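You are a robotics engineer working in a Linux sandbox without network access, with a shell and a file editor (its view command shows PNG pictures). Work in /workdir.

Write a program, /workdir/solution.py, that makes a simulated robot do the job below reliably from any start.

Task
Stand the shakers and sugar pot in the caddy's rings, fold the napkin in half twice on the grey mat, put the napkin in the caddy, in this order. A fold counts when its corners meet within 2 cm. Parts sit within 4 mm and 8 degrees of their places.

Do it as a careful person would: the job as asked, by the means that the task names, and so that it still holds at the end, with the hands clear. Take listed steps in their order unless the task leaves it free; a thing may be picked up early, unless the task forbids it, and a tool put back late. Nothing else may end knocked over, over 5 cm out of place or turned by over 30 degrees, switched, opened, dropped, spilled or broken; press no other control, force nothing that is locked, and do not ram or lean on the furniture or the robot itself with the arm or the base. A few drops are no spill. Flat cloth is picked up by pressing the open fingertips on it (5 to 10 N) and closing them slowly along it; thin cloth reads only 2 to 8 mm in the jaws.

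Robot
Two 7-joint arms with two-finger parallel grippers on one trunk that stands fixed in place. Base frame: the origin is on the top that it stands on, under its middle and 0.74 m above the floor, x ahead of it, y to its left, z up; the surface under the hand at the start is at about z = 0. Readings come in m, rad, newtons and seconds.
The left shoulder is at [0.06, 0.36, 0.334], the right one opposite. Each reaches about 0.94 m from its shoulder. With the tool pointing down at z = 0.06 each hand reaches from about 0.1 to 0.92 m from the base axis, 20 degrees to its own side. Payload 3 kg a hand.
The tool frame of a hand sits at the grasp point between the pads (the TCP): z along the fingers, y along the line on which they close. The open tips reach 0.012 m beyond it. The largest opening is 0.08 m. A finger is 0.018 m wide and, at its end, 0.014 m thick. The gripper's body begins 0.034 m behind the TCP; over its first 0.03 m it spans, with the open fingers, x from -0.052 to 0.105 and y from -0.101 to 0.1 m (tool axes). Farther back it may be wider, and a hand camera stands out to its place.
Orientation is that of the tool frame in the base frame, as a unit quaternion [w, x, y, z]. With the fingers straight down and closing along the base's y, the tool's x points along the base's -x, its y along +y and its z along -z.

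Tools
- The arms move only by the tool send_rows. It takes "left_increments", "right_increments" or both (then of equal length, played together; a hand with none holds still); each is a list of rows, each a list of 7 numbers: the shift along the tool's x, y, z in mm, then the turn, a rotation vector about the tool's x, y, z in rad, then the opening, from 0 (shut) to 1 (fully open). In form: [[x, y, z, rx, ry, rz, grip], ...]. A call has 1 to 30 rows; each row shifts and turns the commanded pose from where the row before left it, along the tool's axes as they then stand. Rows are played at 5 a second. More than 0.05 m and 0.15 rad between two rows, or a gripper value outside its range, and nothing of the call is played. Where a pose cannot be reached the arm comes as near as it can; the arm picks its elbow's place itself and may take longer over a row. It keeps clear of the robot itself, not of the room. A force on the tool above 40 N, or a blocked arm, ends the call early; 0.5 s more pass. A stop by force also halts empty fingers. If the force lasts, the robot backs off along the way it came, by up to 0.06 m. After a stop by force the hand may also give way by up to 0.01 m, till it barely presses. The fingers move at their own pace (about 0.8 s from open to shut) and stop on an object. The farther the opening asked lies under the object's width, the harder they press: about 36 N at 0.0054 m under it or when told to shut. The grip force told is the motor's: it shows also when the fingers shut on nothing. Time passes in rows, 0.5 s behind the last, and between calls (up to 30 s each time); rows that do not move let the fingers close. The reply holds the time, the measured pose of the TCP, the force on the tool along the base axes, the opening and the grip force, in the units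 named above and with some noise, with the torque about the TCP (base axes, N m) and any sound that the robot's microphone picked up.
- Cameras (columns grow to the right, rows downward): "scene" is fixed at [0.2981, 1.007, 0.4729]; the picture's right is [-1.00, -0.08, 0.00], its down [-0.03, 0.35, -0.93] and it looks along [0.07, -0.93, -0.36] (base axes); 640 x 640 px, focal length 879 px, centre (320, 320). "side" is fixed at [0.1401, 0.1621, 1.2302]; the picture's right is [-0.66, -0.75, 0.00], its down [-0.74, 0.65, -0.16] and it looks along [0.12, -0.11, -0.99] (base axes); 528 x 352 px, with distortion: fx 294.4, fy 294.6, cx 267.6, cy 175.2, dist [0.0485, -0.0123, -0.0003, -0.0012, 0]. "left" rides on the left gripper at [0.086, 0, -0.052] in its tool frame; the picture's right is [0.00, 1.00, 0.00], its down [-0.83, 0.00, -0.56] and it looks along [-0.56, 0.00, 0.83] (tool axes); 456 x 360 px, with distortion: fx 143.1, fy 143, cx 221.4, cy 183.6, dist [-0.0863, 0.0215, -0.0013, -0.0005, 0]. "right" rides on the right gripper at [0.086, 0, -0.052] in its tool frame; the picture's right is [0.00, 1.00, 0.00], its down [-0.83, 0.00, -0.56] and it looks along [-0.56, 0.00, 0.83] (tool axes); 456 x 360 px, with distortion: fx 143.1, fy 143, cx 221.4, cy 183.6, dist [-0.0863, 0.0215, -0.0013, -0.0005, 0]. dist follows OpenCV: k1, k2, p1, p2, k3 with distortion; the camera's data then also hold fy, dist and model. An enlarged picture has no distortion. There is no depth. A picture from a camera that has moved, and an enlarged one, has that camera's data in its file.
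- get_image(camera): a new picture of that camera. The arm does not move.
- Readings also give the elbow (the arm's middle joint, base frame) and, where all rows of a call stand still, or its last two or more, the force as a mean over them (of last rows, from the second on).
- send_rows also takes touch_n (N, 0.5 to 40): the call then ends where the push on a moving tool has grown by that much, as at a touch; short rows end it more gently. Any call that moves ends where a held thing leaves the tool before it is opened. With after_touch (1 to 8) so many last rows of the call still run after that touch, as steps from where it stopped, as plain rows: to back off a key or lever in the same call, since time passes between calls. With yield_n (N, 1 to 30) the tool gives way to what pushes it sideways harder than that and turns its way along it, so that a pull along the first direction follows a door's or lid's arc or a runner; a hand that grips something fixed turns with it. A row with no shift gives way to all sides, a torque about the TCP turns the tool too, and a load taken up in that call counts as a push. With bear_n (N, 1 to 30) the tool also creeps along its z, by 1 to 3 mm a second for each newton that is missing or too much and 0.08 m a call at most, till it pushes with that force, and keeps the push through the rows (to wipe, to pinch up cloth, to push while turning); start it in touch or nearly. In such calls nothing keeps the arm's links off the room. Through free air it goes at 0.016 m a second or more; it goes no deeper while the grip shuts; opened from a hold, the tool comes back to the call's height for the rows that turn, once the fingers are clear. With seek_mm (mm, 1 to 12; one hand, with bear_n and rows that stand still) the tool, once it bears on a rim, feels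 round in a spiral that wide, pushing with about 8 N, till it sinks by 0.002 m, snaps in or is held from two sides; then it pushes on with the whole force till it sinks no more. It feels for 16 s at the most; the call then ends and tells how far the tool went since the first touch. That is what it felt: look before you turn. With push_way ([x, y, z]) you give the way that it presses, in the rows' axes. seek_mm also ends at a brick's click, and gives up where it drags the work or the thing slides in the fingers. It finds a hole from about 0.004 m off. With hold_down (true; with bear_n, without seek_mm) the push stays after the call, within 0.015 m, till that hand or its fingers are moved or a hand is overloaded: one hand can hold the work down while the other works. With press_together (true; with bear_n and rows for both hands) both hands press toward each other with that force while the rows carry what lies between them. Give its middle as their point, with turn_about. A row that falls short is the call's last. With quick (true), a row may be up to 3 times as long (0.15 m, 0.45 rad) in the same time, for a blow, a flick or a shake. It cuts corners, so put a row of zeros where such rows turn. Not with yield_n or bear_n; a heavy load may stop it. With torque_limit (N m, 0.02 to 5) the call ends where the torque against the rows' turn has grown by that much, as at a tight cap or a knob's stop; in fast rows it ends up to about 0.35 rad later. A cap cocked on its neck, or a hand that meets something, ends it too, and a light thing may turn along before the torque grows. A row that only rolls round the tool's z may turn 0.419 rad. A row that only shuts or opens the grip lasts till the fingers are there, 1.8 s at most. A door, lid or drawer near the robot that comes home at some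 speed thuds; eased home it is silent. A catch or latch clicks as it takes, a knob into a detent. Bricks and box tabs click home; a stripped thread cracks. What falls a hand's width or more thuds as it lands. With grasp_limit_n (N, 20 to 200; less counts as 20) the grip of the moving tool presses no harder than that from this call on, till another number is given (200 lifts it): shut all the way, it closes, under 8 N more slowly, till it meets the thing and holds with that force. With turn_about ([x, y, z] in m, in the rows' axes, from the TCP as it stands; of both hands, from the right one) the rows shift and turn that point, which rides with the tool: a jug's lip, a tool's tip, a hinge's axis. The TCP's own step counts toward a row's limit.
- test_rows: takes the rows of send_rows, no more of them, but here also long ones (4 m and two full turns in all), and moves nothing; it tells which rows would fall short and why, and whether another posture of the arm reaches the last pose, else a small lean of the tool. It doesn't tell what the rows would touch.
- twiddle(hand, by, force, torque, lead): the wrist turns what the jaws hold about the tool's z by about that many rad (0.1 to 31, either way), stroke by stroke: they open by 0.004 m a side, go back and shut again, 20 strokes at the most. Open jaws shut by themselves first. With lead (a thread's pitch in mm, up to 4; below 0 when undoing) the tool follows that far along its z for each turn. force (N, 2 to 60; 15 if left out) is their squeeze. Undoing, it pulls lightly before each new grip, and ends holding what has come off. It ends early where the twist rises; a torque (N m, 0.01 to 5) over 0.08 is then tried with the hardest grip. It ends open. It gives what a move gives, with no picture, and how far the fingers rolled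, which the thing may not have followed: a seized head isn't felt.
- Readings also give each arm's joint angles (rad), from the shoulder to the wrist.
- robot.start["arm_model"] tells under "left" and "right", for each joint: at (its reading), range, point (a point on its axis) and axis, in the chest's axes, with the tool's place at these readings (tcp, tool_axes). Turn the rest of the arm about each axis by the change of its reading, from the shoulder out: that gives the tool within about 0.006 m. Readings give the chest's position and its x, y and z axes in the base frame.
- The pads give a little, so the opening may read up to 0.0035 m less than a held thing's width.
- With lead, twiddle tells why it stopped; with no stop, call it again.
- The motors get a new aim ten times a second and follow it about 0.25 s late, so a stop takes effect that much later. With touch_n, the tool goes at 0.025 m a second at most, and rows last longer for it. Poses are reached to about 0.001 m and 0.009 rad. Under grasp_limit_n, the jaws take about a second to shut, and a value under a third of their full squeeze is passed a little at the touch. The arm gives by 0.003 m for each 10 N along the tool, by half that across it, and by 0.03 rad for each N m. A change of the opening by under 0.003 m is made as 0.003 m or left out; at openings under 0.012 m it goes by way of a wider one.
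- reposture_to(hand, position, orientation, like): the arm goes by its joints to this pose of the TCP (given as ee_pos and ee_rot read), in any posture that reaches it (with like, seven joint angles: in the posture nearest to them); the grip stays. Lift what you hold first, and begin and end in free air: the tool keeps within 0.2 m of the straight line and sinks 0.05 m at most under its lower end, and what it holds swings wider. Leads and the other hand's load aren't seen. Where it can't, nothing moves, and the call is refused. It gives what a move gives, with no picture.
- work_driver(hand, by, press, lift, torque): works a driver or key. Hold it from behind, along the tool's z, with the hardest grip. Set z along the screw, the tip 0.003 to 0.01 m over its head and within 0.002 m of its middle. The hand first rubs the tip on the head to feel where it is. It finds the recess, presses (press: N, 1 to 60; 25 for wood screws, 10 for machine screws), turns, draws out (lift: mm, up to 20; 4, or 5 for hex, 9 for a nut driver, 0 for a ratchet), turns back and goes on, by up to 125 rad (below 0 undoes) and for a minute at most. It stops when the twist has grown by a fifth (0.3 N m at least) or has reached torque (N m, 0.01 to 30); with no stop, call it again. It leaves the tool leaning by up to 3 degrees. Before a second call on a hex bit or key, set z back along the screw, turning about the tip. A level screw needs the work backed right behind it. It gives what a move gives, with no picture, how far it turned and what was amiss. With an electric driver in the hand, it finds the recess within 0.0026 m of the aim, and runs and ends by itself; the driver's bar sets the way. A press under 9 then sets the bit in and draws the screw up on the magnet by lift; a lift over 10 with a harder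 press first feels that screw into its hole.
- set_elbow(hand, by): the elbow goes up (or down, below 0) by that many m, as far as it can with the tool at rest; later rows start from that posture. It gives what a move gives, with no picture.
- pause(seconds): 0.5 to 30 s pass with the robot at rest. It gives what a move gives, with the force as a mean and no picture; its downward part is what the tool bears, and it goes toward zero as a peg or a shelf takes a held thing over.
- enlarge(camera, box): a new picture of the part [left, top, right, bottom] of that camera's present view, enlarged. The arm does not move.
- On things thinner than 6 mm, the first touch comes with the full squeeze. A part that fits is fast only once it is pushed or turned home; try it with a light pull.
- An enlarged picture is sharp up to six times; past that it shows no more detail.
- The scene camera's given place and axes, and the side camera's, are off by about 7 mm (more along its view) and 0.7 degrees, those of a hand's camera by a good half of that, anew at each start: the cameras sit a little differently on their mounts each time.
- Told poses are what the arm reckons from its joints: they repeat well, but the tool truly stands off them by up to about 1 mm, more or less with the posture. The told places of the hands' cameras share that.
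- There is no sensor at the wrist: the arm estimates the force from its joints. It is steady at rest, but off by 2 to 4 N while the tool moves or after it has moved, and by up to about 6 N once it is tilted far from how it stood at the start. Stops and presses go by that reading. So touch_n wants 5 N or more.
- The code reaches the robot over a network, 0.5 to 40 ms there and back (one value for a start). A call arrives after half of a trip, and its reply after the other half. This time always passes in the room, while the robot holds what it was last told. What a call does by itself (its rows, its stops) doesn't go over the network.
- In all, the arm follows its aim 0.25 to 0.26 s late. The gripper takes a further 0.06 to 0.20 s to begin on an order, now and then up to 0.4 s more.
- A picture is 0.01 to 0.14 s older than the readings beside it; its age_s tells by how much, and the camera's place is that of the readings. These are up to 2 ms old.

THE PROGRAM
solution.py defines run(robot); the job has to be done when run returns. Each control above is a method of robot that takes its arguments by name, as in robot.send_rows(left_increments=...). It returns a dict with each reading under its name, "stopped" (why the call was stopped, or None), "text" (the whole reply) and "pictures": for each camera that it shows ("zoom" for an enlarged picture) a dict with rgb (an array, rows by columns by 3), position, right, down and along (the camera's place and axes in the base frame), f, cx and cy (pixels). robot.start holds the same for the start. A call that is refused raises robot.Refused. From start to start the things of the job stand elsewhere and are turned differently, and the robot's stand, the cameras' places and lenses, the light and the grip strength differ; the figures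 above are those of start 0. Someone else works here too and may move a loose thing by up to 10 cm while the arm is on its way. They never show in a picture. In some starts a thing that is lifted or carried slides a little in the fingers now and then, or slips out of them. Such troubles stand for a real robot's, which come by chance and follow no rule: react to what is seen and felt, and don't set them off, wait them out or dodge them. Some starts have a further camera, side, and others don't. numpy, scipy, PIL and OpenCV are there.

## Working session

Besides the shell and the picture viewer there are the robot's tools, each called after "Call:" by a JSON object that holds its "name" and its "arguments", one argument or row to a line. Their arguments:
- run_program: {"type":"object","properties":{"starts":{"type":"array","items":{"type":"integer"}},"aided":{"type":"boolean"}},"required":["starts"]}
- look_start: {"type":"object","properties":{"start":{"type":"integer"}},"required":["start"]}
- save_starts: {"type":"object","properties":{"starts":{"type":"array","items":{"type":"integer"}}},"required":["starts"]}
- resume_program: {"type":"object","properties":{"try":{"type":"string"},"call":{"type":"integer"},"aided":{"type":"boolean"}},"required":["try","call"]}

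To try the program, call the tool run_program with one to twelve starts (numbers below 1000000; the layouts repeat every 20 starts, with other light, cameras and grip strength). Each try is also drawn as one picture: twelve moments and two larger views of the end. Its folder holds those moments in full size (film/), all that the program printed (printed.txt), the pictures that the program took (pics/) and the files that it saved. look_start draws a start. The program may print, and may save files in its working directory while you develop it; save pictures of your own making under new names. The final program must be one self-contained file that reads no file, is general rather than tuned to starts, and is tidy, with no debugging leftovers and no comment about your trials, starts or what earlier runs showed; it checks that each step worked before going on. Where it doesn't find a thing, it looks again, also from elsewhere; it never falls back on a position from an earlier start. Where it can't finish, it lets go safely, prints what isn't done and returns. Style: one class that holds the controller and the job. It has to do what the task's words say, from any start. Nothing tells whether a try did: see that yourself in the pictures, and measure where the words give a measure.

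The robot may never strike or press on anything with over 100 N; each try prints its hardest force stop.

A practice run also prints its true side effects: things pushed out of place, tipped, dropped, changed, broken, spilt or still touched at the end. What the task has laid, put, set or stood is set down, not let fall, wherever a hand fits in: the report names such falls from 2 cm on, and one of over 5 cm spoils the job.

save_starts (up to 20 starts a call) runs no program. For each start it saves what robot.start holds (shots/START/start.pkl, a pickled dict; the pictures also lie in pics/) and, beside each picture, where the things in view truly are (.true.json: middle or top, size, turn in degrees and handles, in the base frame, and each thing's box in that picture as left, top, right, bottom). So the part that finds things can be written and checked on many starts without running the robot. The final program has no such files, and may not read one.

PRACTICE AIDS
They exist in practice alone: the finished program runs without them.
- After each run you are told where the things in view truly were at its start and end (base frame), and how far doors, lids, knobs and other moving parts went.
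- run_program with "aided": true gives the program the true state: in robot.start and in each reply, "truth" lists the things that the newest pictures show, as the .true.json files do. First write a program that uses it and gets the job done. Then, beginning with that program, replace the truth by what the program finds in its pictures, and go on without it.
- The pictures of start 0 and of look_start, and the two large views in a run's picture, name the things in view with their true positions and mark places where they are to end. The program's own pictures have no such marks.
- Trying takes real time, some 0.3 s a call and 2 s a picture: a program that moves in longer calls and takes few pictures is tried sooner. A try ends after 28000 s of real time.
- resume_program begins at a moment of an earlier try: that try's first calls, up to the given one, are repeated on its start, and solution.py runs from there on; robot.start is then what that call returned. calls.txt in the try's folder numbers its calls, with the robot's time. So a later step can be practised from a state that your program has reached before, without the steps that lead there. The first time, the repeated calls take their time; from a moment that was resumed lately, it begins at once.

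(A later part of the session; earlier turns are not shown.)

```bash
cd /workdir; cat src/80_napkin.py
```

```text
    # ------------------------------------------------------------ handling cloth

    def on_mat(self, ahead, from_left):
        """The place on the mat that lies so far ahead of its middle and so far in from its left edge."""
        return in_frame(self.mat, (ahead, self.mat[4] / 2 - from_left))

    def lane(self, far, ahead):
        """A place for the napkin's middle line, far in from the mat's left edge and at least so far from the trunk."""
        return self.on_mat(max(0.02, ahead - self.mat[0]), far)

    def lane_end(self):
        """How far in from the mat's left edge both hands can go together."""
        return min(0.315, self.on_mat(0.0, 0.0)[1] - self.shoulder["right"][1] - 0.03)

    def cloth_in(self, view, z):
        return outline_of(view, hide_caddy(view, cloth_mask(view), self.caddy), z)

    def see_napkin(self):
        """The outline of the whole napkin, from above."""
        self.park("left")
        centres = [self.on_mat(-0.1, -0.1), self.on_mat(0.02, 0.2), self.caddy[:2], self.on_mat(-0.05, -0.25),
                   self.on_mat(0.02, 0.38)]
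        for centre in centres if self.napkin is None else [self.napkin] + centres:
            for half in (0.27, 0.33):
                stand = np.clip(centre, self.on_mat(-0.03, 0.33), [self.on_mat(0.1, 0.0)[0], self.caddy[1]])
                view = self.look_from_above("right", centre, half, stand - centre + [0.05, 0.0], top=0.02)
                z = LAYER * 2 ** self.folds
                outline = self.cloth_in(view, z)
                if outline is None or area_of(outline) < 0.08 * NAPKIN ** 2:
                    break
                pixels, centre = project(view, at(outline, z)), outline.mean(0)
                if pixels.min() > 3 and np.all(pixels.max(0) < np.array(view["rgb"].shape[1::-1]) - 4):
                    self.napkin = centre
                    trueK(self, "seen%d" % self.folds, False)
                    return outline
        raise RuntimeError("the napkin wasn't found")

    def edge_grip(self, hand, corner, way, backs, pitches=(0.0, 0.25, -0.2), flap=FLAP, margin=MARGIN):
        """A grip beside a corner, on the edge that leaves it anticlockwise (way 1) or clockwise (-1); None if none.

        The back of the hand faces along that edge (back 1) or the other way (-1).
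        """
        along, inward = turned(corner.inward, -way * np.pi / 4), turned(corner.inward, way * np.pi / 4)
        for pitch in pitches:
            for back in backs:
                grip = Grip(corner.point + margin * along + flap * inward, inward, along,
                            pointing_down(heading(back * along), pitch), flap, margin, flap + RUN_UP)
                position, rotation, opening = astride(grip, z=0.004)
                points = position + rotation.apply(hand_points(opening))
                if (length(position[:2] - self.shoulder[hand][:2]) > 0.37 and self.reaches(hand, position, rotation)
                        and clearance(points, self.posts(None), self.fence()) > 0.003):
                    return grip
        return None

    def way_to(self, hand, grip):
        """Poses from where the hand is to above a grip; the turning is done a little short of it."""
        position, rotation, opening = astride(grip, z=0.07)
        return [(*pose, opening) for pose in self.route(hand, self.pose(hand), (position - [0.015, 0.0, 0.0], rotation),
                                                        CLEAR_HEIGHT)]

    def can_pinch(self, grips):
        return self.feasible({hand: self.way_to(hand, grip) + [astride(grip), (at(grip.place, 0.18),)]
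                              for hand, grip in grips.items()})

    def hover(self, grips):
        self.move({hand: self.way_to(hand, grip) for hand, grip in grips.items()})

    def aim(self, grips, layers):
        """Hover over grips and fit them to the napkin's edges as the hands see them from there."""
        self.hover(grips)
        aimed = {}
        for hand, grip in grips.items():
            view, z = self.look(hand, shifted(grip, -grip.flap / 2).place, 0.045 + grip.flap / 2), LAYER * (1 + layers) / 2
            front = edge_offset(view, shifted(grip, -grip.flap).place, -grip.inward, z)
            side = edge_offset(view, shifted(grip, -0.008, -grip.margin).place, -grip.along, z)
            print("aim", hand, front, side)
            if front is None or side is None:
                raise RuntimeError("the napkin isn't where it was")
            outside = (view["eye"][:2] - grip.place) @ grip.along < 0
            aimed[hand] = shifted(grip, -front, -side * outside)
        trueK(self, "aimed", False); print("w aim", *[(shifted(g, -g.flap, -g.margin).place * 1000).round() for g in aimed.values()])
        return aimed

    def pinch(self, grips, layers=1):
        """Pick up the cloth from above some grips; a hand that misses it tries again farther in."""
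        for hand in grips:
            self.bend_wrist(hand)
        for deeper in (0.0, 0.012):
            missing = {hand: shifted(grip, deeper)._replace(flap=grip.flap + deeper, gap=grip.gap + deeper)
                       for hand, grip in grips.items() if not self.holds_cloth(hand)}
            if missing:
                self.close_on(missing, layers)
                grips = {**grips, **missing}
        self.held = list(grips)
        self.check_hold()
        return grips

    def bend_wrist(self, hand):
        """Swing the elbow out if the wrist is nearly straight: like that the arm can't tell how hard it presses."""
        if hand == "right" and abs(self.reading[hand + "_joint angles"][5]) < 0.3:
            self.reading = self.robot.set_elbow(hand=hand, by=-0.05)

    def close_on(self, grips, layers):
        """Press the open fingertips down and bring the outer one slowly to the inner one."""
        down, left = [(1.0, z) for z in (0.04, 0.03, 0.02, 0.008, 0.003, 0.0, 0.0, 0.0)], 1.0
        rows = round(max(grip.gap for grip in grips.values()) / 0.0045)
        for _ in range(3):
            closing = [(part, 0.0) for part in np.linspace(left, 0, 2 + int(rows * left))[1:]]
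            if self.attempt(self.move, {hand: [astride(grip, layers, *station) for station in down + closing]
                                        for hand, grip in grips.items()}, grasp_limit_n=200):
                break
            down, left = [], min(1.0, max(self.width(hand) / grip.gap for hand, grip in grips.items()))
        print("press", [(self.position(hand)[2], self.reading[hand + "_ft_force"][2], self.reading[hand + "_joint angles"][5]) for hand in grips])
        self.opening.update(dict.fromkeys(grips, 0.0))
        self.attempt(self.move, {hand: [(self.position(hand) + z * UP,) for z in (0.006, 0.014)] for hand in grips})
        print("w pinch", [self.width(hand) for hand in grips]); print("tcp", [self.position(h).tolist() for h in HANDS])

    def holds_cloth(self, hand):
        return self.opening[hand] == 0 and self.width(hand) > 0.0006

    def check_hold(self):
        if not all(self.holds_cloth(hand) for hand in self.held):
            raise RuntimeError("the napkin isn't in the fingers")

    def carry(self, grips, stations, step=0.015):
        """Take the hands through stations, each the arguments of a waypoint relative to their grips."""
        self.move({hand: [waypoint(grip, *station) for station in stations] for hand, grip in grips.items()}, step)
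        self.check_hold()

    def drop_edge(self, grips, layers):
        """Set the held edge down at the grips, on top of some layers, let it go, smooth it and lift the hands."""
        floor, firm = LAYER * layers, SQUASHED * layers
        self.carry(grips, ((0.0, floor + 0.007), (0.0, floor + 0.002)))
        trueK(self, "laid")
        self.held = []
        self.carry(grips, [(0.005, floor + 0.002, 0.01), *[(0.011, floor + 0.003, 0.026)] * 2,
                           (0.011, floor + 0.035, 0.026)], 0.02)
        trueK(self, "free")
        pin = min(2 * max(grip.flap for grip in grips.values()), FULL_OPENING - 0.004)
        grips = {hand: shifted(grip, grip.flap - pin) for hand, grip in grips.items()}
        stroke = [(opening / 2, firm + 0.0015, opening, 0.003) for opening in np.linspace(0.0, pin + 0.004, 12)]
        self.carry(grips, [(0.0, floor + z) for z in (0.035, 0.035, 0.02, 0.008, 0.003)], 0.02)
        self.attempt(self.carry, grips, stroke[:1] + stroke + stroke[-1:])
        print("w pin", [(self.position(hand)[2], self.reading[hand + "_ft_force"][2], self.reading[hand + "_joint angles"][5]) for hand in grips])
        self.lift_hands(grips)

    def lay_edge(self, grips, layers):
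        """Bring the held edge down on the free one, which is looked at from close by, and leave it there."""
        for arc in (ARC, ARC[-2:0:-1] + ARC[2:]):
            self.carry(grips, [(-short, LAYER * layers + z) for short, z in arc])
            seen = {}
            for hand, grip in grips.items():
                view = self.look(hand, shifted(grip, grip.flap).place, 0.045)
                toward_eye = np.sign((view["eye"][:2] - grip.place) @ grip.along)
                edge = shifted(grip, grip.flap, 0.005 * toward_eye).place
                seen[hand] = edge_offset(view, edge, grip.inward, LAYER * (1 + layers) / 2, 0.02) or 0.0
            print("w lay", *seen.values()); trueK(self, "low", False)
            grips = {hand: shifted(grip, seen[hand]) for hand, grip in grips.items()}
            if max(seen.values()) < 0.005:
                break
        print("w at", *[(shifted(g, g.flap, -g.margin).place * 1000).round() for g in grips.values()])
        self.drop_edge(grips, layers)

    def lift_hands(self, hands):
        """Lift hands from the cloth; the left one backs out from under the right arm as it rises."""
        ways = {"left": ((0.0, 0.0, 0.035), (0.0, 0.02, 0.06), (0.0, 0.13, 0.17)),
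                "right": ((0.0, 0.0, 0.035), (0.0, 0.0, 0.08), (-0.02, 0.0, 0.2))}
        self.move({hand: [(at(self.position(hand)[:2] + (x, y), max(z, self.position(hand)[2])),)
                          for x, y, z in ways[hand]] for hand in hands})

    # ------------------------------------------------------------ spreading the napkin

    def novelty(self, point):
        return -0.35 * sum(length(point - place) < 0.04 for place in self.tried)

    def drag_onto_mat(self, corners):
        """Pull the napkin by one corner across the mat."""
        goal = self.on_mat(0.12, 0.4)
        for corner in sorted(corners, key=lambda c: c.inward @ unit(goal - c.point) - c.merit - self.novelty(c.point)):
            for hand, way in ((hand, way) for hand in HANDS[::-1] for way in (1, -1)):
                grip = self.edge_grip(hand, corner, way, (1, -1))
                if grip:
                    end = goal if hand == "right" else self.on_mat(0.0, 0.24)
                    self.tried.append(corner.point)
                    self.park(OTHER[hand])
                    self.hover({hand: grip})
                    grip = self.pinch({hand: grip})[hand]
                    onward = unit(end - grip.place)
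                    yaw = yaw_of(grip.rotation) + wrap(2 * (heading(onward) - heading(grip.inward))) / 2
                    if not self.reaches(hand, at(end, 0.02), pointing_down(yaw)):
                        yaw = yaw_of(grip.rotation)
                    self.move({hand: [(at(grip.place + 0.03 * onward, 0.06),),
                                      (at(end - 0.03 * onward, 0.05), pointing_down(yaw))]}, 0.03)
                    self.napkin, self.tried = end - 0.2 * onward, []
                    self.drop_edge({hand: grip._replace(place=end, inward=onward, rotation=pointing_down(yaw))}, 1)
                    return
        raise RuntimeError("no corner of the napkin can be reached")

    def corner_pair(self, corners, rim):
        """The two corners likeliest to be neighbours, and grips for both hands at them; None if there are none."""
        pairs = []
        for first in corners:
            for second in corners:
                span = length(second.point - first.point)
                way = 1 if (second.index - first.index) % rim < rim / 2 else -1
                if 0.21 < span < NAPKIN + 0.035 and unit(second.point - first.point) @ unit([1.0, -1.0]) > -0.35:
                    apart = np.interp(span, (0.23, 0.29), (0.2, 0.0))
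                    clean = min(first.merit, second.merit) > 0.45 and span > NAPKIN - 0.025
                    flap, margin = CLEAN if clean else (FLAP + 0.007, MARGIN)
                    grips = {"left": self.edge_grip("left", first, way, (1,), (-apart, 0.0, 0.25), flap, margin),
                             "right": self.edge_grip("right", second, -way, (-1,), (apart, 0.25, -0.2), flap, margin)}
                    merit = sum(corner.merit + self.novelty(corner.point) for corner in (first, second))
                    if all(grips.values()):
                        pairs.append((merit + 3 * min(span, NAPKIN) + (second.point - first.point)[0] / span,
                                      [first.point, second.point], clean and grips["left"].inward[1] < -0.8, grips))
        pairs.sort(key=lambda pair: -pair[0])
        return next((pair[1:] for pair in pairs if self.can_pinch(pair[-1])), None)

    def swing(self, stations, *arguments, **options):
        """Take both hands through stations: their middle, height, span from left to right hand, and lean apart."""
        def pose(side, middle, z, span, lean):
            if lean is None:
                return at(middle + side * span / 2, z), None
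            pitch = lean * (side < 0) * np.interp(middle[1] - self.shoulder["right"][1], (0.07, 0.22), (0.8, 0.0))
            pitch += side * np.interp(length(span), (0.21, 0.29), (0.22, 0.0))
            return (at(middle + side * span / 2, z),
                    leaning(pointing_down(heading(span), pitch), lean * (0.85 - 0.15 * side), -side * left_of(span)))

        self.move({hand: [pose(side, *station) for station in stations] for hand, side in zip(HANDS, (-1, 1))},
                  *arguments, **options)
        self.check_hold()

    def span(self):
        return (self.position("right") - self.position("left"))[:2]

    def as_held(self, grips):
        """Grips of a long edge, moved to where the upright hands now hold it."""
        along = unit(self.span())
        return {hand: grip._replace(place=self.position(hand)[:2], inward=-left_of(along), along=way * along,
                                    rotation=self.rotation(hand)) for (hand, grip), way in zip(grips.items(), (1, -1))}

    def hang(self, grips):
        """Lift the napkin by two pinched corners and pull it taut over the mat's left edge. Returns the hands' span."""
        across, start = direction(self.mat[2]), self.lane(0.02, 0.412)
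        span, full = grips["right"].place - grips["left"].place, NAPKIN - sum(grip.margin for grip in grips.values())
        middle, width = grips["left"].place + span / 2, min(length(span), full - 0.009) - 0.003
        aside = middle + [0.0, max(0.0, start[1] - 0.07 - grips["left"].place[1])]
        self.swing([(middle, 0.05, span, None), (aside, 0.17, span, 0.15),
                    ((aside + start) / 2, 0.28, width * unit(unit(span) + across), 0.4),
                    (start, 0.37, width * across, 0.4)], 0.035)
        for _ in range(2):
            if length(self.span()) < full - 0.008:
                self.swing([(start, 0.37, (full + 0.016) * across, None)], touch_n=5)
        print("w span", self.span(), [self.reading[hand + "_ft_force"] for hand in HANDS])
        return (length(self.span()) - 0.004) * across

    def lay_out(self, grips, span):
        """Lay the hanging napkin out over the mat from left to right, and let go."""
        end = self.lane_end() + 0.02
        self.swing([(self.lane(far, 0.44), z, span, lean) for far, z, lean in
                    ((0.0, 0.35, 0.35), (0.03, 0.315, 0.35), (0.11, 0.27, 0.35), (0.24, 0.12, 0.15),
                     (end - 0.025, 0.05, 0.0))], 0.03)
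        self.napkin = self.lane(0.2, 0.44)
        grips = {hand: shifted(grip, 0.025) for hand, grip in self.as_held(grips).items()}
        self.tried = [shifted(grip, grip.flap, -grip.margin).place for grip in grips.values()]
        self.drop_edge(grips, 1)

    # ------------------------------------------------------------ folding

    def corners_near(self, expected, reach, half):
        """The ends of the napkin's free edge, each as the hand on its side sees it; None for one that doesn't lie well."""
        along, found = unit(expected[1] - expected[0]), []
        for hand, place, side in zip(HANDS, expected, (-1, 1)):
            outline = self.cloth_in(self.look(hand, place, half), 0.007)
            corners = [corner for corner in ([] if outline is None else corners_of(outline))
                       if length(corner.point - place) < reach and corner.inward @ (left_of(along) - side * along) > 1.0]
            print("w free", hand, (place * 1000).round(), [((c.point * 1000).round(), round(c.merit, 2)) for c in corners])
            best = max(corners, key=lambda corner: corner.merit, default=None)
            found.append(best.point if best and best.merit > 0.2 else None)
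        trueK(self, "mid", False)
        return found

    def fold_hanging(self, grips, span):
        """Trail the hanging napkin's lower half onto the mat and lay the held edge back on the free one.

        Returns False, with the napkin hanging again, if its free corners don't lie well.
        """
        far = self.lane_end()
        self.swing([(self.lane(far - back, ahead), z, span, lean) for back, ahead, z, lean in
                    ((0.215, 0.407, 0.36, 0.5), (0.0, 0.407, 0.355, 0.5), (0.025, 0.4, 0.315, 0.5),
                     (0.115, 0.38, 0.28, 0.45), (0.275, 0.38, 0.2, 0.2), (0.305, 0.38, 0.125, 0.0),
                     (0.26, 0.38, 0.135, 0.0), (0.205, 0.38, 0.125, 0.0))], 0.026)
        expected = [self.lane(far - 0.075, 0.39) + [0.01, 0.0] + side * unit(span) * NAPKIN / 2 for side in (-1, 1)]
        target = self.corners_near(expected, 0.06, 0.11)
        if any(corner is None for corner in target) or length(target[1] - target[0]) < 0.92 * NAPKIN:
            self.swing([(self.lane(0.04, 0.412), 0.37, span, 0.35)], 0.03)
            return False
        self.napkin = np.mean(target, 0) + NAPKIN / 4 * left_of(unit(span))
        self.lay_edge(over_edge(self.as_held(grips), target), 2)
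        self.folds = 1
        return True

    def fold_once(self, outline):
        """Bring the napkin a stage nearer to its first fold: onto the mat, spread out, or folded."""
        corners = corners_of(outline)
        share = area_of(outline) / NAPKIN ** 2
        print("open", round(share, 2), [((c.point * 1000).round().astype(int).tolist(), round(c.merit, 2)) for c in corners])
        pair = self.corner_pair(corners, len(outline)) if share > 0.33 else None
        if pair is None:
            return self.drag_onto_mat(corners)
        points, clean, grips = pair
        self.tried += points
        if clean:
            keep(self)
            grips = self.aim(grips, 1)
        else:
            self.hover(grips)
        grips = self.pinch(grips)
        trueK(self, "held")
        span = self.hang(grips)
        if not (clean and (self.fold_hanging(grips, span) or self.fold_hanging(grips, span))):
            self.lay_out(grips, span)

    def far_edge(self, corners):
        """The far edge of the folded napkin. Its left end, a loop that stands high, is told from the other corners."""
        left = corners[1] + corners[3] - corners[0]
        return np.array([left + (corners[2] - left) * [0.4, 1.0], corners[1]])

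    def fold_again(self, corners):
        """Fold the far end of the halved napkin onto its near end, after drawing that away from the trunk."""
        grips = short_edge_grips(self.far_edge(corners), DOUBLE_FLAP, DOUBLE_MARGINS, DOUBLE_FLAP + RUN_UP)
        grips = self.pinch(back_to_back(self.aim(grips, 2)), 2)
        trueK(self, "held")
        near, inward, place = corners[[3, 0]], grips["right"].inward, grips["right"].place
        top = place[0] - min(self.fence() - 0.11, 0.6)
        self.carry(grips, ((0.0, 0.02), (top, 0.19), (top + 0.02, 0.125), (top + 0.065, 0.115)))
        expected = near - ((near - place) @ inward - top - 0.2)[:, None] * inward
        _, corner = self.corners_near(expected, 0.06, 0.11)
        if corner is None:
            raise RuntimeError("the near end of the napkin doesn't lie well")
        shift = corner - shifted(grips["right"], grips["right"].flap, -grips["right"].margin).place
        grips = {hand: grip._replace(place=grip.place + shift) for hand, grip in grips.items()}
        self.napkin = corner + NAPKIN / 4 * (grips["right"].along - inward)
        self.lay_edge(grips, 4)
        self.folds = 2

    def put_in_caddy(self, corners):
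        """Lift the folded napkin by all its layers, near the second fold, and trail it into the tray."""
        grips = short_edge_grips(self.far_edge(corners), STACK_FLAP, STACK_MARGINS, STACK_GAP)
        grips = self.pinch(back_to_back(self.aim(grips, 4)), 4)
        trueK(self, "held")
        self.carry(grips, ((0.0, 0.02), (-0.015, 0.07), (-0.015, 0.15)), 0.02)
        half = length(self.span()) / 2
        grips = short_edge_grips([in_frame(self.caddy, (0.0, side * half)) for side in (1, -1)], 0.0, (0.0, 0.0), 0.0)
        self.carry(grips, ((0.07, 0.15),), 0.025)
        trueK(self, "air")
        floor = CADDY_FLOOR + 4 * LAYER
        self.carry(grips, [(back, floor + z) for back, z in ((0.07, 0.085), (0.02, 0.045), (-0.02, 0.022),
                                                             (-0.047, 0.012), (-0.053, 0.003))], 0.01)
        trueK(self, "laid")
        self.held, self.napkin = [], self.caddy[:2]
        self.carry(grips, [(-0.053 - opening / 3, floor + z, opening) for opening, z in
                           ((0.01, 0.002), (0.02, 0.002), (0.033, 0.002), (0.033, 0.002), (0.033, 0.045))])
        self.lift_hands(grips)

    def in_caddy(self, outline):
        """Whether an outline is that of the folded napkin, lying within the tray's walls."""
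        box = bounding_box(outline)
        reach = np.abs(turned(outline - self.caddy[:2], -self.caddy[2])).max()
        print("tray", box, reach, area_of(outline) / NAPKIN ** 2)
        return reach < TRAY_HALF + 0.003 and area_of(outline) > max(0.14 * NAPKIN ** 2, 0.75 * box[3] * box[4])

    def serve_napkin(self):
        for _ in range(8):
            try:
                outline = self.see_napkin()
                if self.folds == 2 and self.in_caddy(outline):
                    return
                if self.folds and not is_folded(outline, self.folds):
                    raise RuntimeError("bad fold")
                    self.folds = 0
                if self.folds == 0:
                    self.fold_once(outline)
                else:
                    keep(self)
                    (self.fold_again, self.put_in_caddy)[self.folds - 1](quadrangle(outline))
            except RuntimeError as trouble:
                print(f"Trouble: {trouble}")
                raise
        raise RuntimeError("the napkin isn't folded and in the caddy")
```

```bash
cd /workdir; cat src/70_stand.py; cat dev.py; cat st.py; cat k5.py; cat rv.py
```

```text
    # ------------------------------------------------------------ the shakers and the pot

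    def locate_caddy(self):
        for centre in ((0.42, 0.1), (0.42, 0.28), (0.42, -0.08)):
            view = self.look_from_above("right", np.array(centre), 0.36)
            rough = find_caddy(view)
            if rough is None:
                continue
            caddy, match = fit_caddy(self.look("right", in_frame(rough, (-0.03, 0.0)), 0.17, CADDY_TOP), rough, 0.01, 0.05)
            if match > 0.58:
                self.caddy = caddy
                return
        raise RuntimeError("the caddy wasn't found")

    def ring_place(self, ring):
        return in_frame(self.caddy, RINGS[ring][1])

    def seated(self, ring):
        return Thing(RINGS[ring][0], self.ring_place(ring), None, CADDY_FLOOR)

    def fence(self):
        """How far ahead the hands may go: little beyond the mat and the caddy."""
        return max(rectangle(self.mat)[:, 0].max(), self.caddy[0] + TRAY_HALF) + 0.05

    def survey(self):
        """Find the shakers and the pot that aren't in the rings yet."""
        wanted = [kind for ring, (kind, _, _) in enumerate(RINGS) if ring not in self.filled]
        views = []
        for hand, centre, shift in SURVEY_POSES:
            self.park(OTHER[hand])
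            views.append(self.look_from_above(hand, np.array(centre), 0.25, shift, pitch=0.45, top=THING_TOP))
            if len(views) > 1:
                self.loose = find_things(views, wanted, [self.ring_place(ring) for ring in self.filled])
                if len(self.loose) == len(wanted):
                    return

    def posts(self, taken):
        """What a hand must keep clear of: the robot's own parts, the caddy and the things but for one."""
        posts = [(0.0, 0.0, 0.08, 0.0, 0.14)]
        posts += [(*self.ring_place(ring), bore + RING_WALL, 0.0, CADDY_TOP) for ring, (_, _, bore) in enumerate(RINGS)]
        rim = rectangle((*self.caddy, *[2 * TRAY_HALF - 0.01] * 2))
        posts += [(*point, 0.007, 0.0, CADDY_TOP) for a, b in zip(rim, np.roll(rim, 1, 0))
                  for point in np.linspace(a, b, 14, endpoint=False)]
        for x, y, z in self.shoulder.values():
            posts += [(x, y, 0.075, 0.0, z), (x, y, 0.13, z - 0.07, z + 0.1)]
        for thing in self.loose + [self.seated(ring) for ring in self.filled]:
            radius = THINGS[thing.kind]["radius"]
            if thing is not taken and thing.yaw is None:
                posts.append((*thing.place, radius, 0.0, THING_TOP + thing.floor))
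            elif thing is not taken:
                posts += [(*thing.place + k * direction(thing.yaw), radius, 0.0, 2 * radius) for k in (-0.035, 0.0, 0.01)]
        return posts

    def hand_yaws(self, hand, position, pitch, opening, posts, yaws=None):
        """Those of some yaws with which a hand can go to a place along its fingers, as (merit, yaw)."""
        points, fence, options = hand_points(opening), self.fence(), []
        for yaw in np.arange(24) * np.pi / 12 if yaws is None else yaws:
            rotation = pointing_down(yaw, pitch)
            if all(self.reaches(hand, backed_off(position, rotation, back), rotation) for back in (0, 0.1)):
                passed = [backed_off(position, rotation, back) + rotation.apply(points) for back in (0, 0.03, 0.06, 0.1)]
                room = clearance(np.concatenate(passed), posts, fence)
                if room > 0.002:
                    turn = abs(wrap(yaw - self.bearing(hand, position)))
                    options.append((min(room, 0.012) + 0.1 * min(room, 0.04) - 0.0012 * turn, yaw))
        return options

    def side_spot(self):
        return self.mat[:2] + [0.03, 0.1]

    def goals(self, hand, thing, pitch, yaw, posts):
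        """Where a thing, taken with this pitch and yaw, can be put next, as (merit, thing as put, tool rotation).

        A standing thing goes into a ring. A fallen one is stood up on the mat if it is held steeply enough,
        else laid there so that it can be.
        """
        opening = 2 * THINGS[thing.kind]["radius"] + 0.014
        if thing.yaw is None:
            ends = [(-0.002 * ring, self.seated(ring), pitch) for ring in range(len(RINGS))
                    if RINGS[ring][0] == thing.kind and ring not in self.filled]
        else:
            upright = Thing(thing.kind, self.side_spot(), None, 0.0)
            ends = [(0.05, upright, pitch - np.pi / 2) if pitch == STEEP else (0.0, upright._replace(yaw=0.0), pitch)]
        goals = []
        for bonus, put, last_pitch in ends:
            for merit, last_yaw in self.hand_yaws(hand, hold_point(put), last_pitch, opening, posts):
                if put.yaw is not None:
                    put = put._replace(yaw=thing.yaw + last_yaw - yaw)
                    merit += 0.01 * np.sin(put.yaw)
                goals.append((merit + bonus, put, pointing_down(last_yaw, last_pitch)))
        return sorted(goals, key=lambda goal: -goal[0])[:2]

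    def carrying_way(self, hand, thing, taking, goal, posts):
        """The lowest way, to above a goal, on which hand and load pass over the napkin and clear all else."""
        grasp, shape = hold_point(thing), THINGS[thing.kind]
        load = [girdle(thing, UP, shape["radius"], z, np.arange(8) * np.pi / 4)[0] for z in (0.0, 0.035, 0.07)]
        points = np.r_[hand_points(2 * shape["radius"]), taking.inv().apply(np.concatenate(load) - grasp)]
        for height in max(grasp[2], goal[0][2] - CADDY_FLOOR) + np.array([0.048, 0.07, 0.095]):
            for short in (0.0, 0.09):
                way = self.route(hand, (grasp, taking), (goal[0] - [short, 0.0, 0.0], goal[1]), height)[:3]
                way += [(at(goal[0], height), goal[1])] * bool(short)
                if clearance(swept(points, way), posts, self.fence()) > 0.006:
                    return way
        return None

    def plan_transfer(self, thing):
        """A hand, its rotation, its way and the thing as put down, for moving a thing; None if there are none."""
        posts, grasp, plans = self.posts(thing), hold_point(thing), []
        opening = 2 * THINGS[thing.kind]["radius"] + 0.026
        if thing.yaw is None:
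            grips = [(pitch, None) for pitch in (0.0, 0.2, -0.2, -0.4, -0.6)]
        else:
            grips = [(pitch, [yaw]) for pitch in (0.0, 0.3, 0.6, -0.2) for yaw in (thing.yaw, thing.yaw + np.pi)]
            grips.append((STEEP, [thing.yaw]))
        for hand in HANDS:
            for pitch, yaws in grips:
                options = self.hand_yaws(hand, grasp, pitch, opening, posts, yaws)
                for gain, put, setting in self.goals(hand, thing, pitch, options[0][1], posts) if options else ():
                    plans += [(merit + gain - 0.006 * abs(pitch), hand, pointing_down(yaw, pitch), put, setting)
                              for merit, yaw in options]
        for _, hand, taking, put, setting in sorted(plans, key=lambda plan: -plan[0])[:60]:
            goal = (hold_point(put), setting)
            way = self.carrying_way(hand, thing, taking, goal, posts)
            if way:
                self.park(OTHER[hand])
                coming = self.route(hand, self.pose(hand), (backed_off(grasp, taking), taking), CLEAR_HEIGHT)
                if self.feasible({hand: coming + [(grasp,)] + way + [goal, (backed_off(*goal),)]}):
                    return hand, taking, way, put
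        return None

    def inspect(self, hand, thing, rotation):
        """The thing's pose as seen from where the hand is about to take it."""
        self.travel(hand, backed_off(hold_point(thing), rotation), rotation, 2 * THINGS[thing.kind]["radius"] + 0.026)
        seen, edges, band = fit_thing([self.look(hand, thing.place, 0.07, THING_TOP)], thing, 0.045, ANY_YAW)
        print("inspect", seen, edges, band)
        if edges[0] < 0.56 or edges[0] + band[0] < 0.72:
            raise RuntimeError(f"the {thing.kind} isn't where it was")
        return seen

    def take_thing(self, hand, thing, rotation):
        grasp, diameter = hold_point(thing), 2 * THINGS[thing.kind]["radius"]
        if thing.yaw is not None:
            rotation = Rotation.from_euler("z", wrap(2 * (thing.yaw - yaw_of(rotation))) / 2) * rotation
            grasp = grasp + 0.002 * UP
        self.move({hand: [(backed_off(grasp, rotation, 0.05), rotation)]})
        if self.move({hand: [(grasp,)]}, touch_n=9) and length(self.position(hand) - grasp) > 0.012:
            raise RuntimeError(f"the hand met something on its way to the {thing.kind}")
        self.set_opening({hand: 0.0}, grasp_limit_n=40)
        if abs(self.width(hand) - diameter) > 0.007:
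            raise RuntimeError(f"the {thing.kind} wasn't caught")
        self.held = [hand]

    def let_go(self, hand):
        self.set_opening({hand: min(FULL_OPENING, self.width(hand) + 0.016)})
        self.held = []
        self.move({hand: [(backed_off(*self.pose(hand), 0.05),), (backed_off(*self.pose(hand)),)]}, 0.025)

    def put_in_ring(self, hand, ring):
        kind, height = RINGS[ring][0], hold_point(self.seated(ring))[2]
        self.check_caddy(hand, 0.005)
        self.move({hand: [(at(self.ring_place(ring), height + CADDY_TOP + 0.006),)]}, 0.02)
        self.lower(hand, height - 0.008)
        if self.position(hand)[2] > height + 0.013:
            self.move({hand: [(None,)] * 2}, bear_n=8, seek_mm=7)
        elif self.position(hand)[2] > height + 0.003:
            self.lower(hand, height - 0.004, 10)
        print("depth", self.position(hand)[2] - height)
        if self.position(hand)[2] > height + 0.013:
            raise RuntimeError(f"the {kind} didn't go into its ring")
        self.let_go(hand)
        if not self.check_caddy(hand, 0.005) or not self.ring_holds(hand, ring):
            self.caddy = None
            raise RuntimeError(f"the {kind} doesn't stand in its ring")
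        self.filled.add(ring)

    def check_caddy(self, hand, reach):
        """Refine the caddy's pose from where the hand is; whether it is seen there."""
        view = self.look(hand, in_frame(self.caddy, (-0.11, 0.0)), np.array([0.08, 0.13]), CADDY_TOP)
        caddy, match = fit_caddy(view, self.caddy, reach, 0.016)
        print("caddy", caddy, match)
        if match > 0.56:
            self.caddy = caddy
        return match > 0.56

    def ring_holds(self, hand, ring):
        thing = self.seated(ring)
        seen, edges, _ = fit_thing([self.look(hand, thing.place, 0.05, THING_TOP)], thing, 0.008)
        print("seated", seen.place - thing.place, edges)
        return edges[0] > 0.6 and length(seen.place - thing.place) < 0.005

    def move_one_thing(self):
        """Take the next loose thing a stage further: onto its foot, or into a ring."""
        for thing in sorted(self.loose, key=lambda thing: (length(thing.place - self.side_spot()) > 0.08,
                                                           thing.kind, -thing.place[0])):
            plan = self.plan_transfer(thing)
            if plan:
                break
        else:
            raise RuntimeError("no way to take the shakers or the pot was found")
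        hand, taking, way, put = plan
        print("plan", thing, hand, round(yaw_of(taking), 2), way[0][0][2].round(3), len(way), put)
        seen = self.inspect(hand, thing, taking)
        self.loose = [seen if other is thing else other for other in self.loose]
        if (length(seen.place - thing.place) > 0.01 or (seen.yaw is None) != (thing.yaw is None)
                or (seen.yaw is not None and abs(wrap(seen.yaw - thing.yaw)) > 0.3)):
            return
        self.take_thing(hand, seen, taking)
        self.loose = [other for other in self.loose if other is not seen]
        self.move({hand: [(at(self.position(hand), way[0][0][2]),), *way[1:], (hold_point(put) + 0.04 * UP,)]}, 0.022)
        if put.floor:
            self.put_in_ring(hand, min(range(len(RINGS)), key=lambda ring: length(self.ring_place(ring) - put.place)))
        else:
            self.lower(hand, hold_point(put)[2] - 0.01)
            self.let_go(hand)
            self.loose.append(put)

    def stand_things(self):
        troubles = 0
        for _ in range(30):
            try:
                if self.caddy is None:
                    self.locate_caddy()
                if len(self.filled) == len(RINGS):
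                    return
                if not self.loose:
                    self.survey()
                self.move_one_thing()
            except RuntimeError as trouble:
                print(trouble)
                troubles += 1
                self.loose = []
                self.withdraw()
                if troubles > 6:
                    break
        raise RuntimeError("the shakers and the pot aren't all in their rings")

    def withdraw(self):
        """After a trouble: set down what is still held, on the mat if that can be reached, and lift the hands."""
        hands, self.held = self.held, []
        for hand in (hand for hand in hands if self.width(hand) > 0.02):
            spot = self.side_spot()
            self.attempt(self.move, {hand: [(backed_off(*self.pose(hand), 0.03),)]})
            self.attempt(self.travel, hand, at(spot, 0.1), self.rotation(hand), step=0.022)
            self.attempt(self.lower, hand, 0.012)
        for hand in HANDS:
            if self.position(hand)[2] < CLEAR_HEIGHT - 0.01:
                self.attempt(self.let_go, hand)
        for hand in sorted(HANDS, key=lambda hand: self.position(hand)[1] * (1 if hand == "right" else -1)):
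            self.attempt(self.park, hand)



# ================= dev harness
import pickle, time, builtins, traceback, sys
np.set_printoptions(precision=4, suppress=True, linewidth=220)
_LOG = None
_R = None
def print(*a):
    global _LOG
    if _LOG is None: _LOG = open('log.txt', 'w')
    builtins.print('[%d %.0fs]' % (_R.n, _R.t), *a, file=_LOG, flush=True)
def say(*a): builtins.print(*a)
class Proxy:
    def __init__(s, robot):
        global _R
        _R = s; s.r = robot; s.start = robot.start; s.Refused = robot.Refused; s.n = 0; s.t = 0; s.truth = robot.start.get('truth'); s.job = None
    def __getattr__(s, name):
        f = getattr(s.r, name)
        def call(**k):
            r = f(**k); s.n += 1; s.t = r.get('t', s.t)
            if r.get('truth'): s.truth = r['truth']
            if r.get('stopped') and 'limit' in r['stopped']: print('STOP', [(np.round(r[h+'_ft_force']).tolist(), np.round(r[h+'_ee_pos'],3).tolist(), r[h+'_grip_width'], np.round(r[h+'_joint angles'],2).tolist()) for h in HANDS if h in r['stopped']])
            if name != 'test_rows':
                extra = [l for l in r['text'].split('\n') if l and not l.startswith(('left_', 'right_', 'chest', 't:', 'left joints', 'right joints', 'stops so far', 'zoom', 'picture'))]
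                if extra and name not in ('enlarge', 'get_image'): print('   >>', sys._getframe(2).f_code.co_name, ' | '.join(extra)[:230])
            elif 'fall short' in r['text']: print('   test', r['text'][:110])
            for cam, p in r.get('pictures', {}).items():
                j = s.job
                pickle.dump({**p, 'truth': r.get('truth'), 'hand': k.get('camera'), 'mount': j.mount.get(k.get('camera'), np.zeros(6)), 'mat': j.mat, 'caddy': j.caddy,
                             'poses': {h: (j.position(h), j.rotation(h).as_matrix(), j.width(h)) for h in HANDS}}, open('p%03d.pkl' % s.n, 'wb'))
                print('   pic', k.get('camera'), sys._getframe(2).f_code.co_name, sys._getframe(1).f_code.co_name)
            return r
        return call
def begin(robot, state=None):
    """state: folder of an earlier try, when resuming"""
    P = Proxy(robot)
    if state:
        st = pickle.load(open(state + '/state.pkl', 'rb')); P.start = pickle.load(open(state + '/start.pkl', 'rb'))
    job = CaddyJob(P); P.job = job
    if state:
        job.__dict__.update(st); job.reading = P.pause(seconds=0.5)
        job.opening = {h: (job.width(h) if job.width(h) > 0.008 else 0.0) for h in HANDS}
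    pickle.dump({k: v for k, v in P.start.items()}, open('start.pkl', 'wb'))
    return job
def keep(job):
    pickle.dump({k: v for k, v in job.__dict__.items() if k not in ('robot', 'reading', 'opening', 'lens')}, open('state.pkl', 'wb')); print('KEEP')
def guarded(f):
    def run(robot):
        try: f(robot)
        except Exception:
            print(traceback.format_exc()); say('EXC', traceback.format_exc().strip().split('\n')[-1][:110])
    return run
def trueK(job, tag, look=True):
    T = _R.r.get_image(camera='side').get('truth') if look else _R.truth
    if look: _R.n += 1
    for t in T or []:
        if t['name'] == 'napkin':
            K = np.array(t['own_corners']); g = [round(length(K[i] - K[j]) * 1000) for i, j in ((0,1),(2,3),(0,3),(1,2),(0,2),(1,3))]
            print('K', tag, (K * 1000).round().astype(int).tolist(), 'open', t['lies_open'], 'top', t['top_z'], 'gaps', g); return K
def skip_things(job):
    job.find_workplace(); job.locate_caddy(); job.filled = {0, 1, 2}
def snap(job, point, half, cam='scene'):
    v = make_view(_R.start['pictures'][cam]); c = project(v, np.array(point, float)); r = v['f'] * half / length(point - v['eye'])
    size = np.array(v['rgb'].shape[1::-1]); box = np.r_[np.clip(c - r, 0, size - 20), np.clip(c + r, 20, size)]
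    job.robot.enlarge(camera=cam, box=box.astype(int).tolist())
def between(job): return (job.position('left') + job.position('right')) / 2
def variant(first):
    import os
    return max(int(d[:3]) for d in os.listdir('/workdir/runs') if d[:3].isdigit() and os.path.exists('/workdir/runs/' + d + '/calls.txt')) + 1 - first
def layout(job):
    import json
    T = [t['centre'][:2] for t in _R.start['truth'] if t['name'] in ('shaker', 'sugar pot')]
    def d(k):
        S = [t['centre'][:2] for f in ('scene', 'left', 'right') for t in json.load(open('/workdir/shots/%d/pics/000_%s.true.json' % (k, f)))['things'] if t['name'] in ('shaker', 'sugar pot')]
        return sum(min(length(np.subtract(a, b)) for b in S) for a in T)
    return min(range(20), key=d)
# st.py run: one line per start: pinch 1 (corner-tcp L,R) | fold 1 (B-A, C-D) | pinch 2 | fold 2 (B,C,D - A) | tray
import sys,glob,re,ast,numpy as np
f=lambda v:'(%d %d %d)'%tuple(np.round(v))
for d in sorted(glob.glob(f'/workdir/runs/{sys.argv[1]}'+'*'),key=lambda d:(d[:17],int(d.split('start')[1]))):
    L=open(d+'/log.txt').read().split('\n'); E=[]; s=d[23:]; tcp=None
    for l in L:
        m=re.search(r'K (\w+) (\[\[.*\]\])',l)
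        if m: E.append((m.group(1),np.array(ast.literal_eval(m.group(2))),tcp))
        if '] tcp ' in l: tcp=np.array(ast.literal_eval(l.split('tcp ')[1]))*1000
        if '] VAR' in l: s+=' '+re.sub(r'0\.0|[(), ]+',' ',l.split('VAR')[1]).replace('  ',' ').strip()+':'
    tags=[e[0] for e in E]; s+=' n%d'%tags.count('seen0')
    if 'seen1' in tags:
        i=len(tags)-1-tags[::-1].index('seen1'); h=max(j for j in range(i) if tags[j]=='held'); K,T=E[h][1:]
        B=np.argmin(np.linalg.norm(K-T[0],axis=1)); C=np.argmin(np.linalg.norm(K-T[1],axis=1)); A,D=sorted(set(range(4))-{B,C},key=lambda j:E[i][1][j,0])[:2]
        if '-p' in sys.argv: s+=' p'+f(K[B]-T[0])+f(K[C]-T[1])
        K=E[i][1]; s+=' F1'+f(K[B]-K[A])+f(K[C]-K[D])
        for t,K,T in E[i+1:]:
            sp=np.linalg.norm(K[:,None]-K,axis=2).max()
            if t=='held' and '-p' in sys.argv and sp>200: s+=' p'+f(K[C]-T[1])+f(K[D]-T[1])
            if t=='seen2': s+=' |'+''.join(f(K[j]-K[A]) for j in (B,C,D))+' %d'%sp
    tr=[l.split('Trouble:')[1][:60] for l in L if 'Trouble' in l]
    print(s,*(['T%d'%len(tr),tr[-1]] if tr else []))
# k5.py run [from-tag]: compact trace from the last clean pinch on
import sys,glob,re,ast,numpy as np
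pre=sys.argv[1]; first=sys.argv[2] if len(sys.argv)>2 else 'KEEP'; last=sys.argv[3] if len(sys.argv)>3 else 'zzz'
for d in sorted(glob.glob(f'/workdir/runs/{pre}')):
    print(d[14:]); on=False
    for l in open(d+'/log.txt'):
        on=on or first in l
        if not on: continue
        m=re.search(r'K (\w+) (\[\[.*\]\])',l)
        if m:
            K=np.array(ast.literal_eval(m.group(2))); print(' %-5s'%m.group(1),*['(%d %d %d)'%tuple(k) for k in K])
        elif re.search(r'\] (aim|press|w |tray|Trouble|STOP)|>>|Error',l):
            t=re.sub(r'np.float64|array|[()\[\]]','',l.split(']',1)[-1].strip()); t=re.sub(r'-?0\.\d{4,}|-?\d\.\d+e-\d+',lambda m:'%.1f'%(float(m.group())*1000),t); print('   ',re.sub(r' +',' ',t).replace('.,',',').replace('. ',' ')[:130])
        if last in l: break
from lib import *
import re
# rv.py cols size tag[:k] runs... : raw picture logged just before the k-th (default last) line 'K tag'
cols,size=int(sys.argv[1]),int(sys.argv[2]); ims=[]
for run in sorted(sum([glob.glob('/workdir/runs/'+a) for a in sys.argv[4:]],[]),key=lambda d:(d[:17],int(d.split('start')[1]))):
    run=run.split('/')[-1]; L=open(f'/workdir/runs/{run}/log.txt').read().split('\n')
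    for spec in sys.argv[3].split(','):
        tag,k,back=(spec.split(':')+['-1','1'][len(spec.split(':'))-1:])
        idx=[i for i,l in enumerate(L) if 'K '+tag in l]
        if not idx: ims.append(np.zeros((9,9,3),np.uint8)); continue
        n=[int(re.match(r'\[(\d+)',l).group(1)) for l in L[:idx[int(k)]] if '   pic ' in l][-int(back)]
        v=P(run,n); im=np.uint8(v['rgb']).copy()
        m=cloth_mask(v); ys,xs=np.nonzero(largest_blob(m))
        for t in v['picture'].get('truth') or []:
            if t['name']=='napkin':
                for j,p in enumerate(project(v,np.array(t['own_corners']))): cv2.circle(im,tuple(np.int32(np.clip(p,-999,9999))),max(2,im.shape[0]//150),[(255,0,255),(255,0,0),(0,0,255),(0,160,0)][j],-1)
        if len(xs): im=im[max(0,ys.min()-12):ys.max()+12,max(0,xs.min()-12):xs.max()+12]
        s=size/max(im.shape[:2]); im=cv2.resize(im,None,fx=s,fy=s,interpolation=cv2.INTER_AREA)
        cv2.putText(im,run[9:]+':%d'%n,(3,12),0,.45,(255,255,255)); ims.append(im)
save(ims,cols)
```

```bash
cd /workdir; python3 st.py 090 -p; ls runs | tail -30; ls runs/090_start0; ls runs/090_start0/film
```

```text
0 28 09 28 12 31: n3 p(2 0 -14)(16 2 14) F1(13 7 10)(-2 -19 -1) p(12 -24 -8)(0 -9 -15) |(11 3 5)(-9 1 1)(-4 22 4) 24 |(29 38 8)(-18 28 -3)(-9 46 6) 49
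2 35 09 4 12 31: n3 p(-4 0 -12)(2 1 4) F1(15 5 6)(-14 69 1) p(-2 25 10)(25 -13 -17) |(15 2 2)(-7 60 -3)(6 -7 -1) 68 T1  bad fold
3 35 18 34 12 14: n3 p(-19 -1 -13)(16 1 -11) F1(0 11 15)(1 8 3) p(-4 -27 3)(-2 -17 -11) |(0 5 4)(-7 -11 1)(29 -26 27) 48 T1  bad fold
4 35 3 28 12 31: n3 p(-25 9 -10)(27 10 -12) F1(0 8 1)(-4 -15 9) p(12 -24 -7)(1 -6 -21) |(-1 7 1)(-13 -3 6)(8 20 9) 31 T1  an arm fell short of its aim
5 28 09 4 12 31: n3 p(-6 0 -12)(9 0 -11) F1(-2 8 15)(-3 -14 10) p(0 -3 12)(32 -4 -21) |(-2 1 2)(9 14 16)(141 77 15) 162 T1  bad fold
6 35 09 34 12 14: n3 p(-8 0 -13)(8 0 -10) F1(-3 13 7)(-1 -16 9) p(1 -20 -15)(0 0 -15) |(-4 8 -2)(-3 -14 7)(2 11 12) 25 |(32 7 -3)(-5 8 2)(-2 31 11) 43 T1  an arm fell short of its aim
7 35 18 28 12 31: n3 p(-11 3 -4)(11 2 11) F1(5 1 14)(-4 -25 -7) p(-3 -23 -4)(30 8 -17) |(-1 5 14)(-49 169 24)(28 247 11) 248 T1  bad fold
8 35 3 4 12 31: n3 p(-25 10 -11)(30 3 -10) F1(5 5 1)(-10 -19 7) p(-10 -11 18)(-1 -13 -12) |(4 5 -1)(4 10 -2)(21 24 9) 33 |(47 -57 -22)(48 -49 -21)(61 -36 -9) 77
9 28 09 34 12 14: n3 p(-6 1 -13)(10 -1 -10) F1(0 9 14)(2 -1 12) p(-1 -18 -14)(33 1 -24) |(2 3 5)(9 -7 16)(180 193 0) 263 T1  bad fold
10 35 09 28 12 31: n8
11 35 18 4 12 31: n3 p(-16 1 -12)(14 -4 -11) F1(-4 13 14)(-7 -11 8) p(9 -13 -1)(6 -20 -13) |(-3 7 6)(4 12 5)(11 4 13) 17 T1  an arm fell short of its aim
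12 35 3 34 12 14: n3 p(-25 10 -10)(29 4 8) F1(1 7 2)(-2 -16 -1) p(-1 -11 -13)(30 27 -13) |(0 5 1)(7 11 7)(128 146 18) 194 |(1 8 4)(12 16 5)(139 138 34) 198
079_start3
080_start7
081_start9
082_start16
083_start3
084_start7
085_start9
086_start16
087_start3
088_start9
089_start1
089_start13
089_start16
089_start2
089_start3
089_start5
089_start7
089_start9
090_start0
090_start10
090_start11
090_start12
090_start2
090_start3
090_start4
090_start5
090_start6
090_start7
090_start8
090_start9
calls.txt
film
film.png
log.txt
p003.pkl
p005.pkl
p007.pkl
p009.pkl
p013.pkl
p015.pkl
p018.pkl
p019.pkl
p021.pkl
p034.pkl
p052.pkl
p055.pkl
p056.pkl
p064.pkl
p065.pkl
p067.pkl
p068.pkl
p078.pkl
p080.pkl
p081.pkl
p086.pkl
p087.pkl
p089.pkl
p090.pkl
p092.pkl
p093.pkl
p104.pkl
p106.pkl
p107.pkl
p121.pkl
pics
printed.txt
solution.py
start.pkl
state.pkl
00_0s.png
01_18s.png
02_35s.png
03_51s.png
04_66s.png
05_84s.png
06_98s.png
07_121s.png
08_136s.png
09_167s.png
10_189s.png
11_219s.png
```

```bash
cd /workdir; python3 k5.py 090_start8 KEEP; grep -h "shape" runs/090_start{0,4,6,8,11}/log.txt; cat kin.py | head -60
```

```text
090_start8
    aim left 0.5 -1.0
    aim right 3.0 3.0
 aimed (271 -375 12) (289 -45 1) (615 -49 1) (607 -378 12)
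    w aim 290 -47 613 -48.
    press 13.5, 8.1, 0.351, 0.013, 5.1, 0.595
    w pinch 2.4, 2.4
 held  (272 -377 12) (294 -73 14) (616 -83 15) (608 -377 12)
    >> swing stopped in row 1 right hand: the force on the tool changed by as much as was asked; the commanded pose now lies on the ro
    w span 278.5 0 3.2, 0.7, -0.9, -1.6, -0.1, 0.8
    w free left 262 -255 248, -251, 0.83
    w free right 597 -255 581, -239, 0.76
 mid   (246 -245 11) (261 -114 112) (587 -120 115) (582 -234 12)
    w lay -0.5 -6.0
 low   (246 -247 11) (254 -204 15) (580 -201 18) (582 -234 12)
    w at 248 -251 580 -233.
 laid  (246 -247 11) (254 -204 6) (579 -192 9) (579 -236 11)
 free  (245 -245 12) (251 -231 17) (570 -265 22) (576 -255 11)
    w pin 16.3, 0.3, 0.572, 15.8, 1.4, 0.497
 seen1 (244 -243 11) (249 -238 12) (570 -271 14) (580 -252 7)
    aim left 6.5 0.0
    aim right 3.0 -8.5
 aimed (244 -243 11) (249 -238 12) (570 -271 14) (580 -252 7)
    w aim 602 -107 577 -271.
    press 15.1, 5.9, 0.527, 14.9, 7.2, 0.241
    w pinch 8.7, 3.6
 held  (246 -240 11) (251 -235 12) (532 -246 45) (541 -248 15)
    w free left 416 -102 426, -103, 0.45
    w free right 395 -264 416, -259, 0.92
 mid   (412 -264 11) (417 -259 12) (522 -243 143) (536 -247 116)
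    w lay 11.8 1.0
 low   (412 -265 10) (417 -260 12) (446 -240 47) (460 -245 23)
    w lay 2.5 0.0
 low   (412 -265 10) (417 -260 12) (446 -242 47) (460 -246 22)
    w at 427 -92 415 -258.
 laid  (412 -265 10) (417 -260 12) (445 -239 40) (458 -245 13)
 free  (412 -267 9) (416 -262 8) (418 -256 6) (447 -242 20)
    w pin 0.019, 0.1, 0.307, 18.4, 1.3, 0.056
 seen2 (412 -267 8) (416 -262 7) (416 -257 6) (433 -243 17)
    tray 0.506 -0.186 -101.4 170.5 178.6 405.0 253.5
    aim left 1.5 4.0
    aim right 1.0 -1.5
 aimed (412 -267 8) (416 -262 7) (416 -257 6) (433 -243 17)
    w aim 600 -108 582 -283.
    press 17.9, 5.1, 0.417, 15.8, 6.6, 0.583
    w pinch 0.003, 11.4
 held  (403 -260 9) (408 -256 7) (411 -250 6) (425 -233 16)
 air   (479 79 15) (495 44 50) (494 46 57) (471 61 81)
 laid  (485 98 32) (530 40 8) (531 49 8) (545 63 20)
 seen2 (483 96 28) (530 39 6) (531 47 7) (544 60 19)
    tray 574.4 0.125 -101.1 173.9 176.1 93.0 212.3
[78 142s] shape 1 [[275, -272], [610, -243], [618, -79], [265, -106]] [ 1. -3. 20. -1.] 0.983
[104 183s] shape 2 [[407, -293], [574, -271], [534, -102], [375, -128]] [ 1.  6. -6.  1.] 1.014
[78 141s] shape 1 [[244, -249], [581, -253], [603, -83], [249, -82]] [ 2.  3. 19. -1.] 0.959
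[104 183s] shape 2 [[392, -254], [565, -261], [557, -87], [385, -103]] [  6.   7.   5. -17.] 1.058
[78 138s] shape 1 [[245, -255], [581, -251], [607, -84], [251, -83]] [ 1.  1. 21.  5.] 0.957
[104 181s] shape 2 [[402, -271], [564, -257], [544, -82], [377, -112]] [-4.  9.  3. -7.] 1.072
[78 140s] shape 1 [[243, -244], [573, -279], [608, -106], [257, -81]] [-3.  9. 17. -4.] 0.963
[104 181s] shape 2 [[412, -267], [581, -285], [595, -112], [431, -88]] [ 3.  6. -1. 12.] 0.958
[78 141s] shape 1 [[246, -241], [579, -244], [606, -78], [251, -76]] [-2.  0. 21. -2.] 0.963
[104 182s] shape 2 [[411, -242], [580, -223], [546, -51], [376, -87]] [ 3.  7.  7. -9.] 0.966
import numpy as np,pickle
from scipy.spatial.transform import Rotation as Rot
from scipy.optimize import least_squares
S=pickle.load(open('/workdir/shots/0/start.pkl','rb'))
def fk(h,q,pts=False):
    m=S['arm_model'][h]; R=np.eye(3); t=np.zeros(3); P=[]
    for i in range(7):
        a=np.array(m['axis'][i]);a=a/np.linalg.norm(a);p=np.array(m['point'][i])
        P.append(R@p+t+[0,0,.334])
        Ri=Rot.from_rotvec(a*(q[i]-m['at'][i])).as_matrix()
        t=R@(p-Ri@p)+t; R=R@Ri
    p=R@np.array(m['tcp'])+t+[0,0,.334]; Rt=R@np.array(m['tool_axes']).T
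    return (p,Rt,P) if pts else (p,Rt)
def down(yaw=0.0, pitch=0.0,roll=0):
    return (Rot.from_euler('z',yaw)*Rot.from_euler('y',pitch)*Rot.from_euler('x',roll)).as_matrix()@np.diag([-1.,1,-1])
def ik(h,p,R,q0=None):
    m=S['arm_model'][h]; lo,hi=np.array(m['range']).T
    if q0 is None:
        az=np.arctan2(p[1]-m['point'][0][1],p[0]-.06)
        q0=np.array([az*m['axis'][0][2],0.3,0,2.0,0,0.8,0.])
    def f(q):
        pp,RR=fk(h,q); return np.r_[pp-p,0.2*Rot.from_matrix(RR@R.T).as_rotvec(),1e-4*(q-q0)]
    r=least_squares(f,np.clip(q0,lo+1e-3,hi-1e-3),bounds=(lo,hi),max_nfev=60)
    return r.x,np.linalg.norm(r.fun[:6])
if __name__=='__main__':
    for h in('left','right'):
        print(h)
        for x in (0.15,0.2,0.25,0.3,0.4,0.5,0.6):
            print(x,' '.join('%3d'%(1000*ik(h,np.array([x,y,0.012]),down())[1]) for y in np.arange(0.2,-0.6,-0.05)))
        print('y  ',' '.join('%3d'%round(100*y) for y in np.arange(0.2,-0.6,-0.05)))
```

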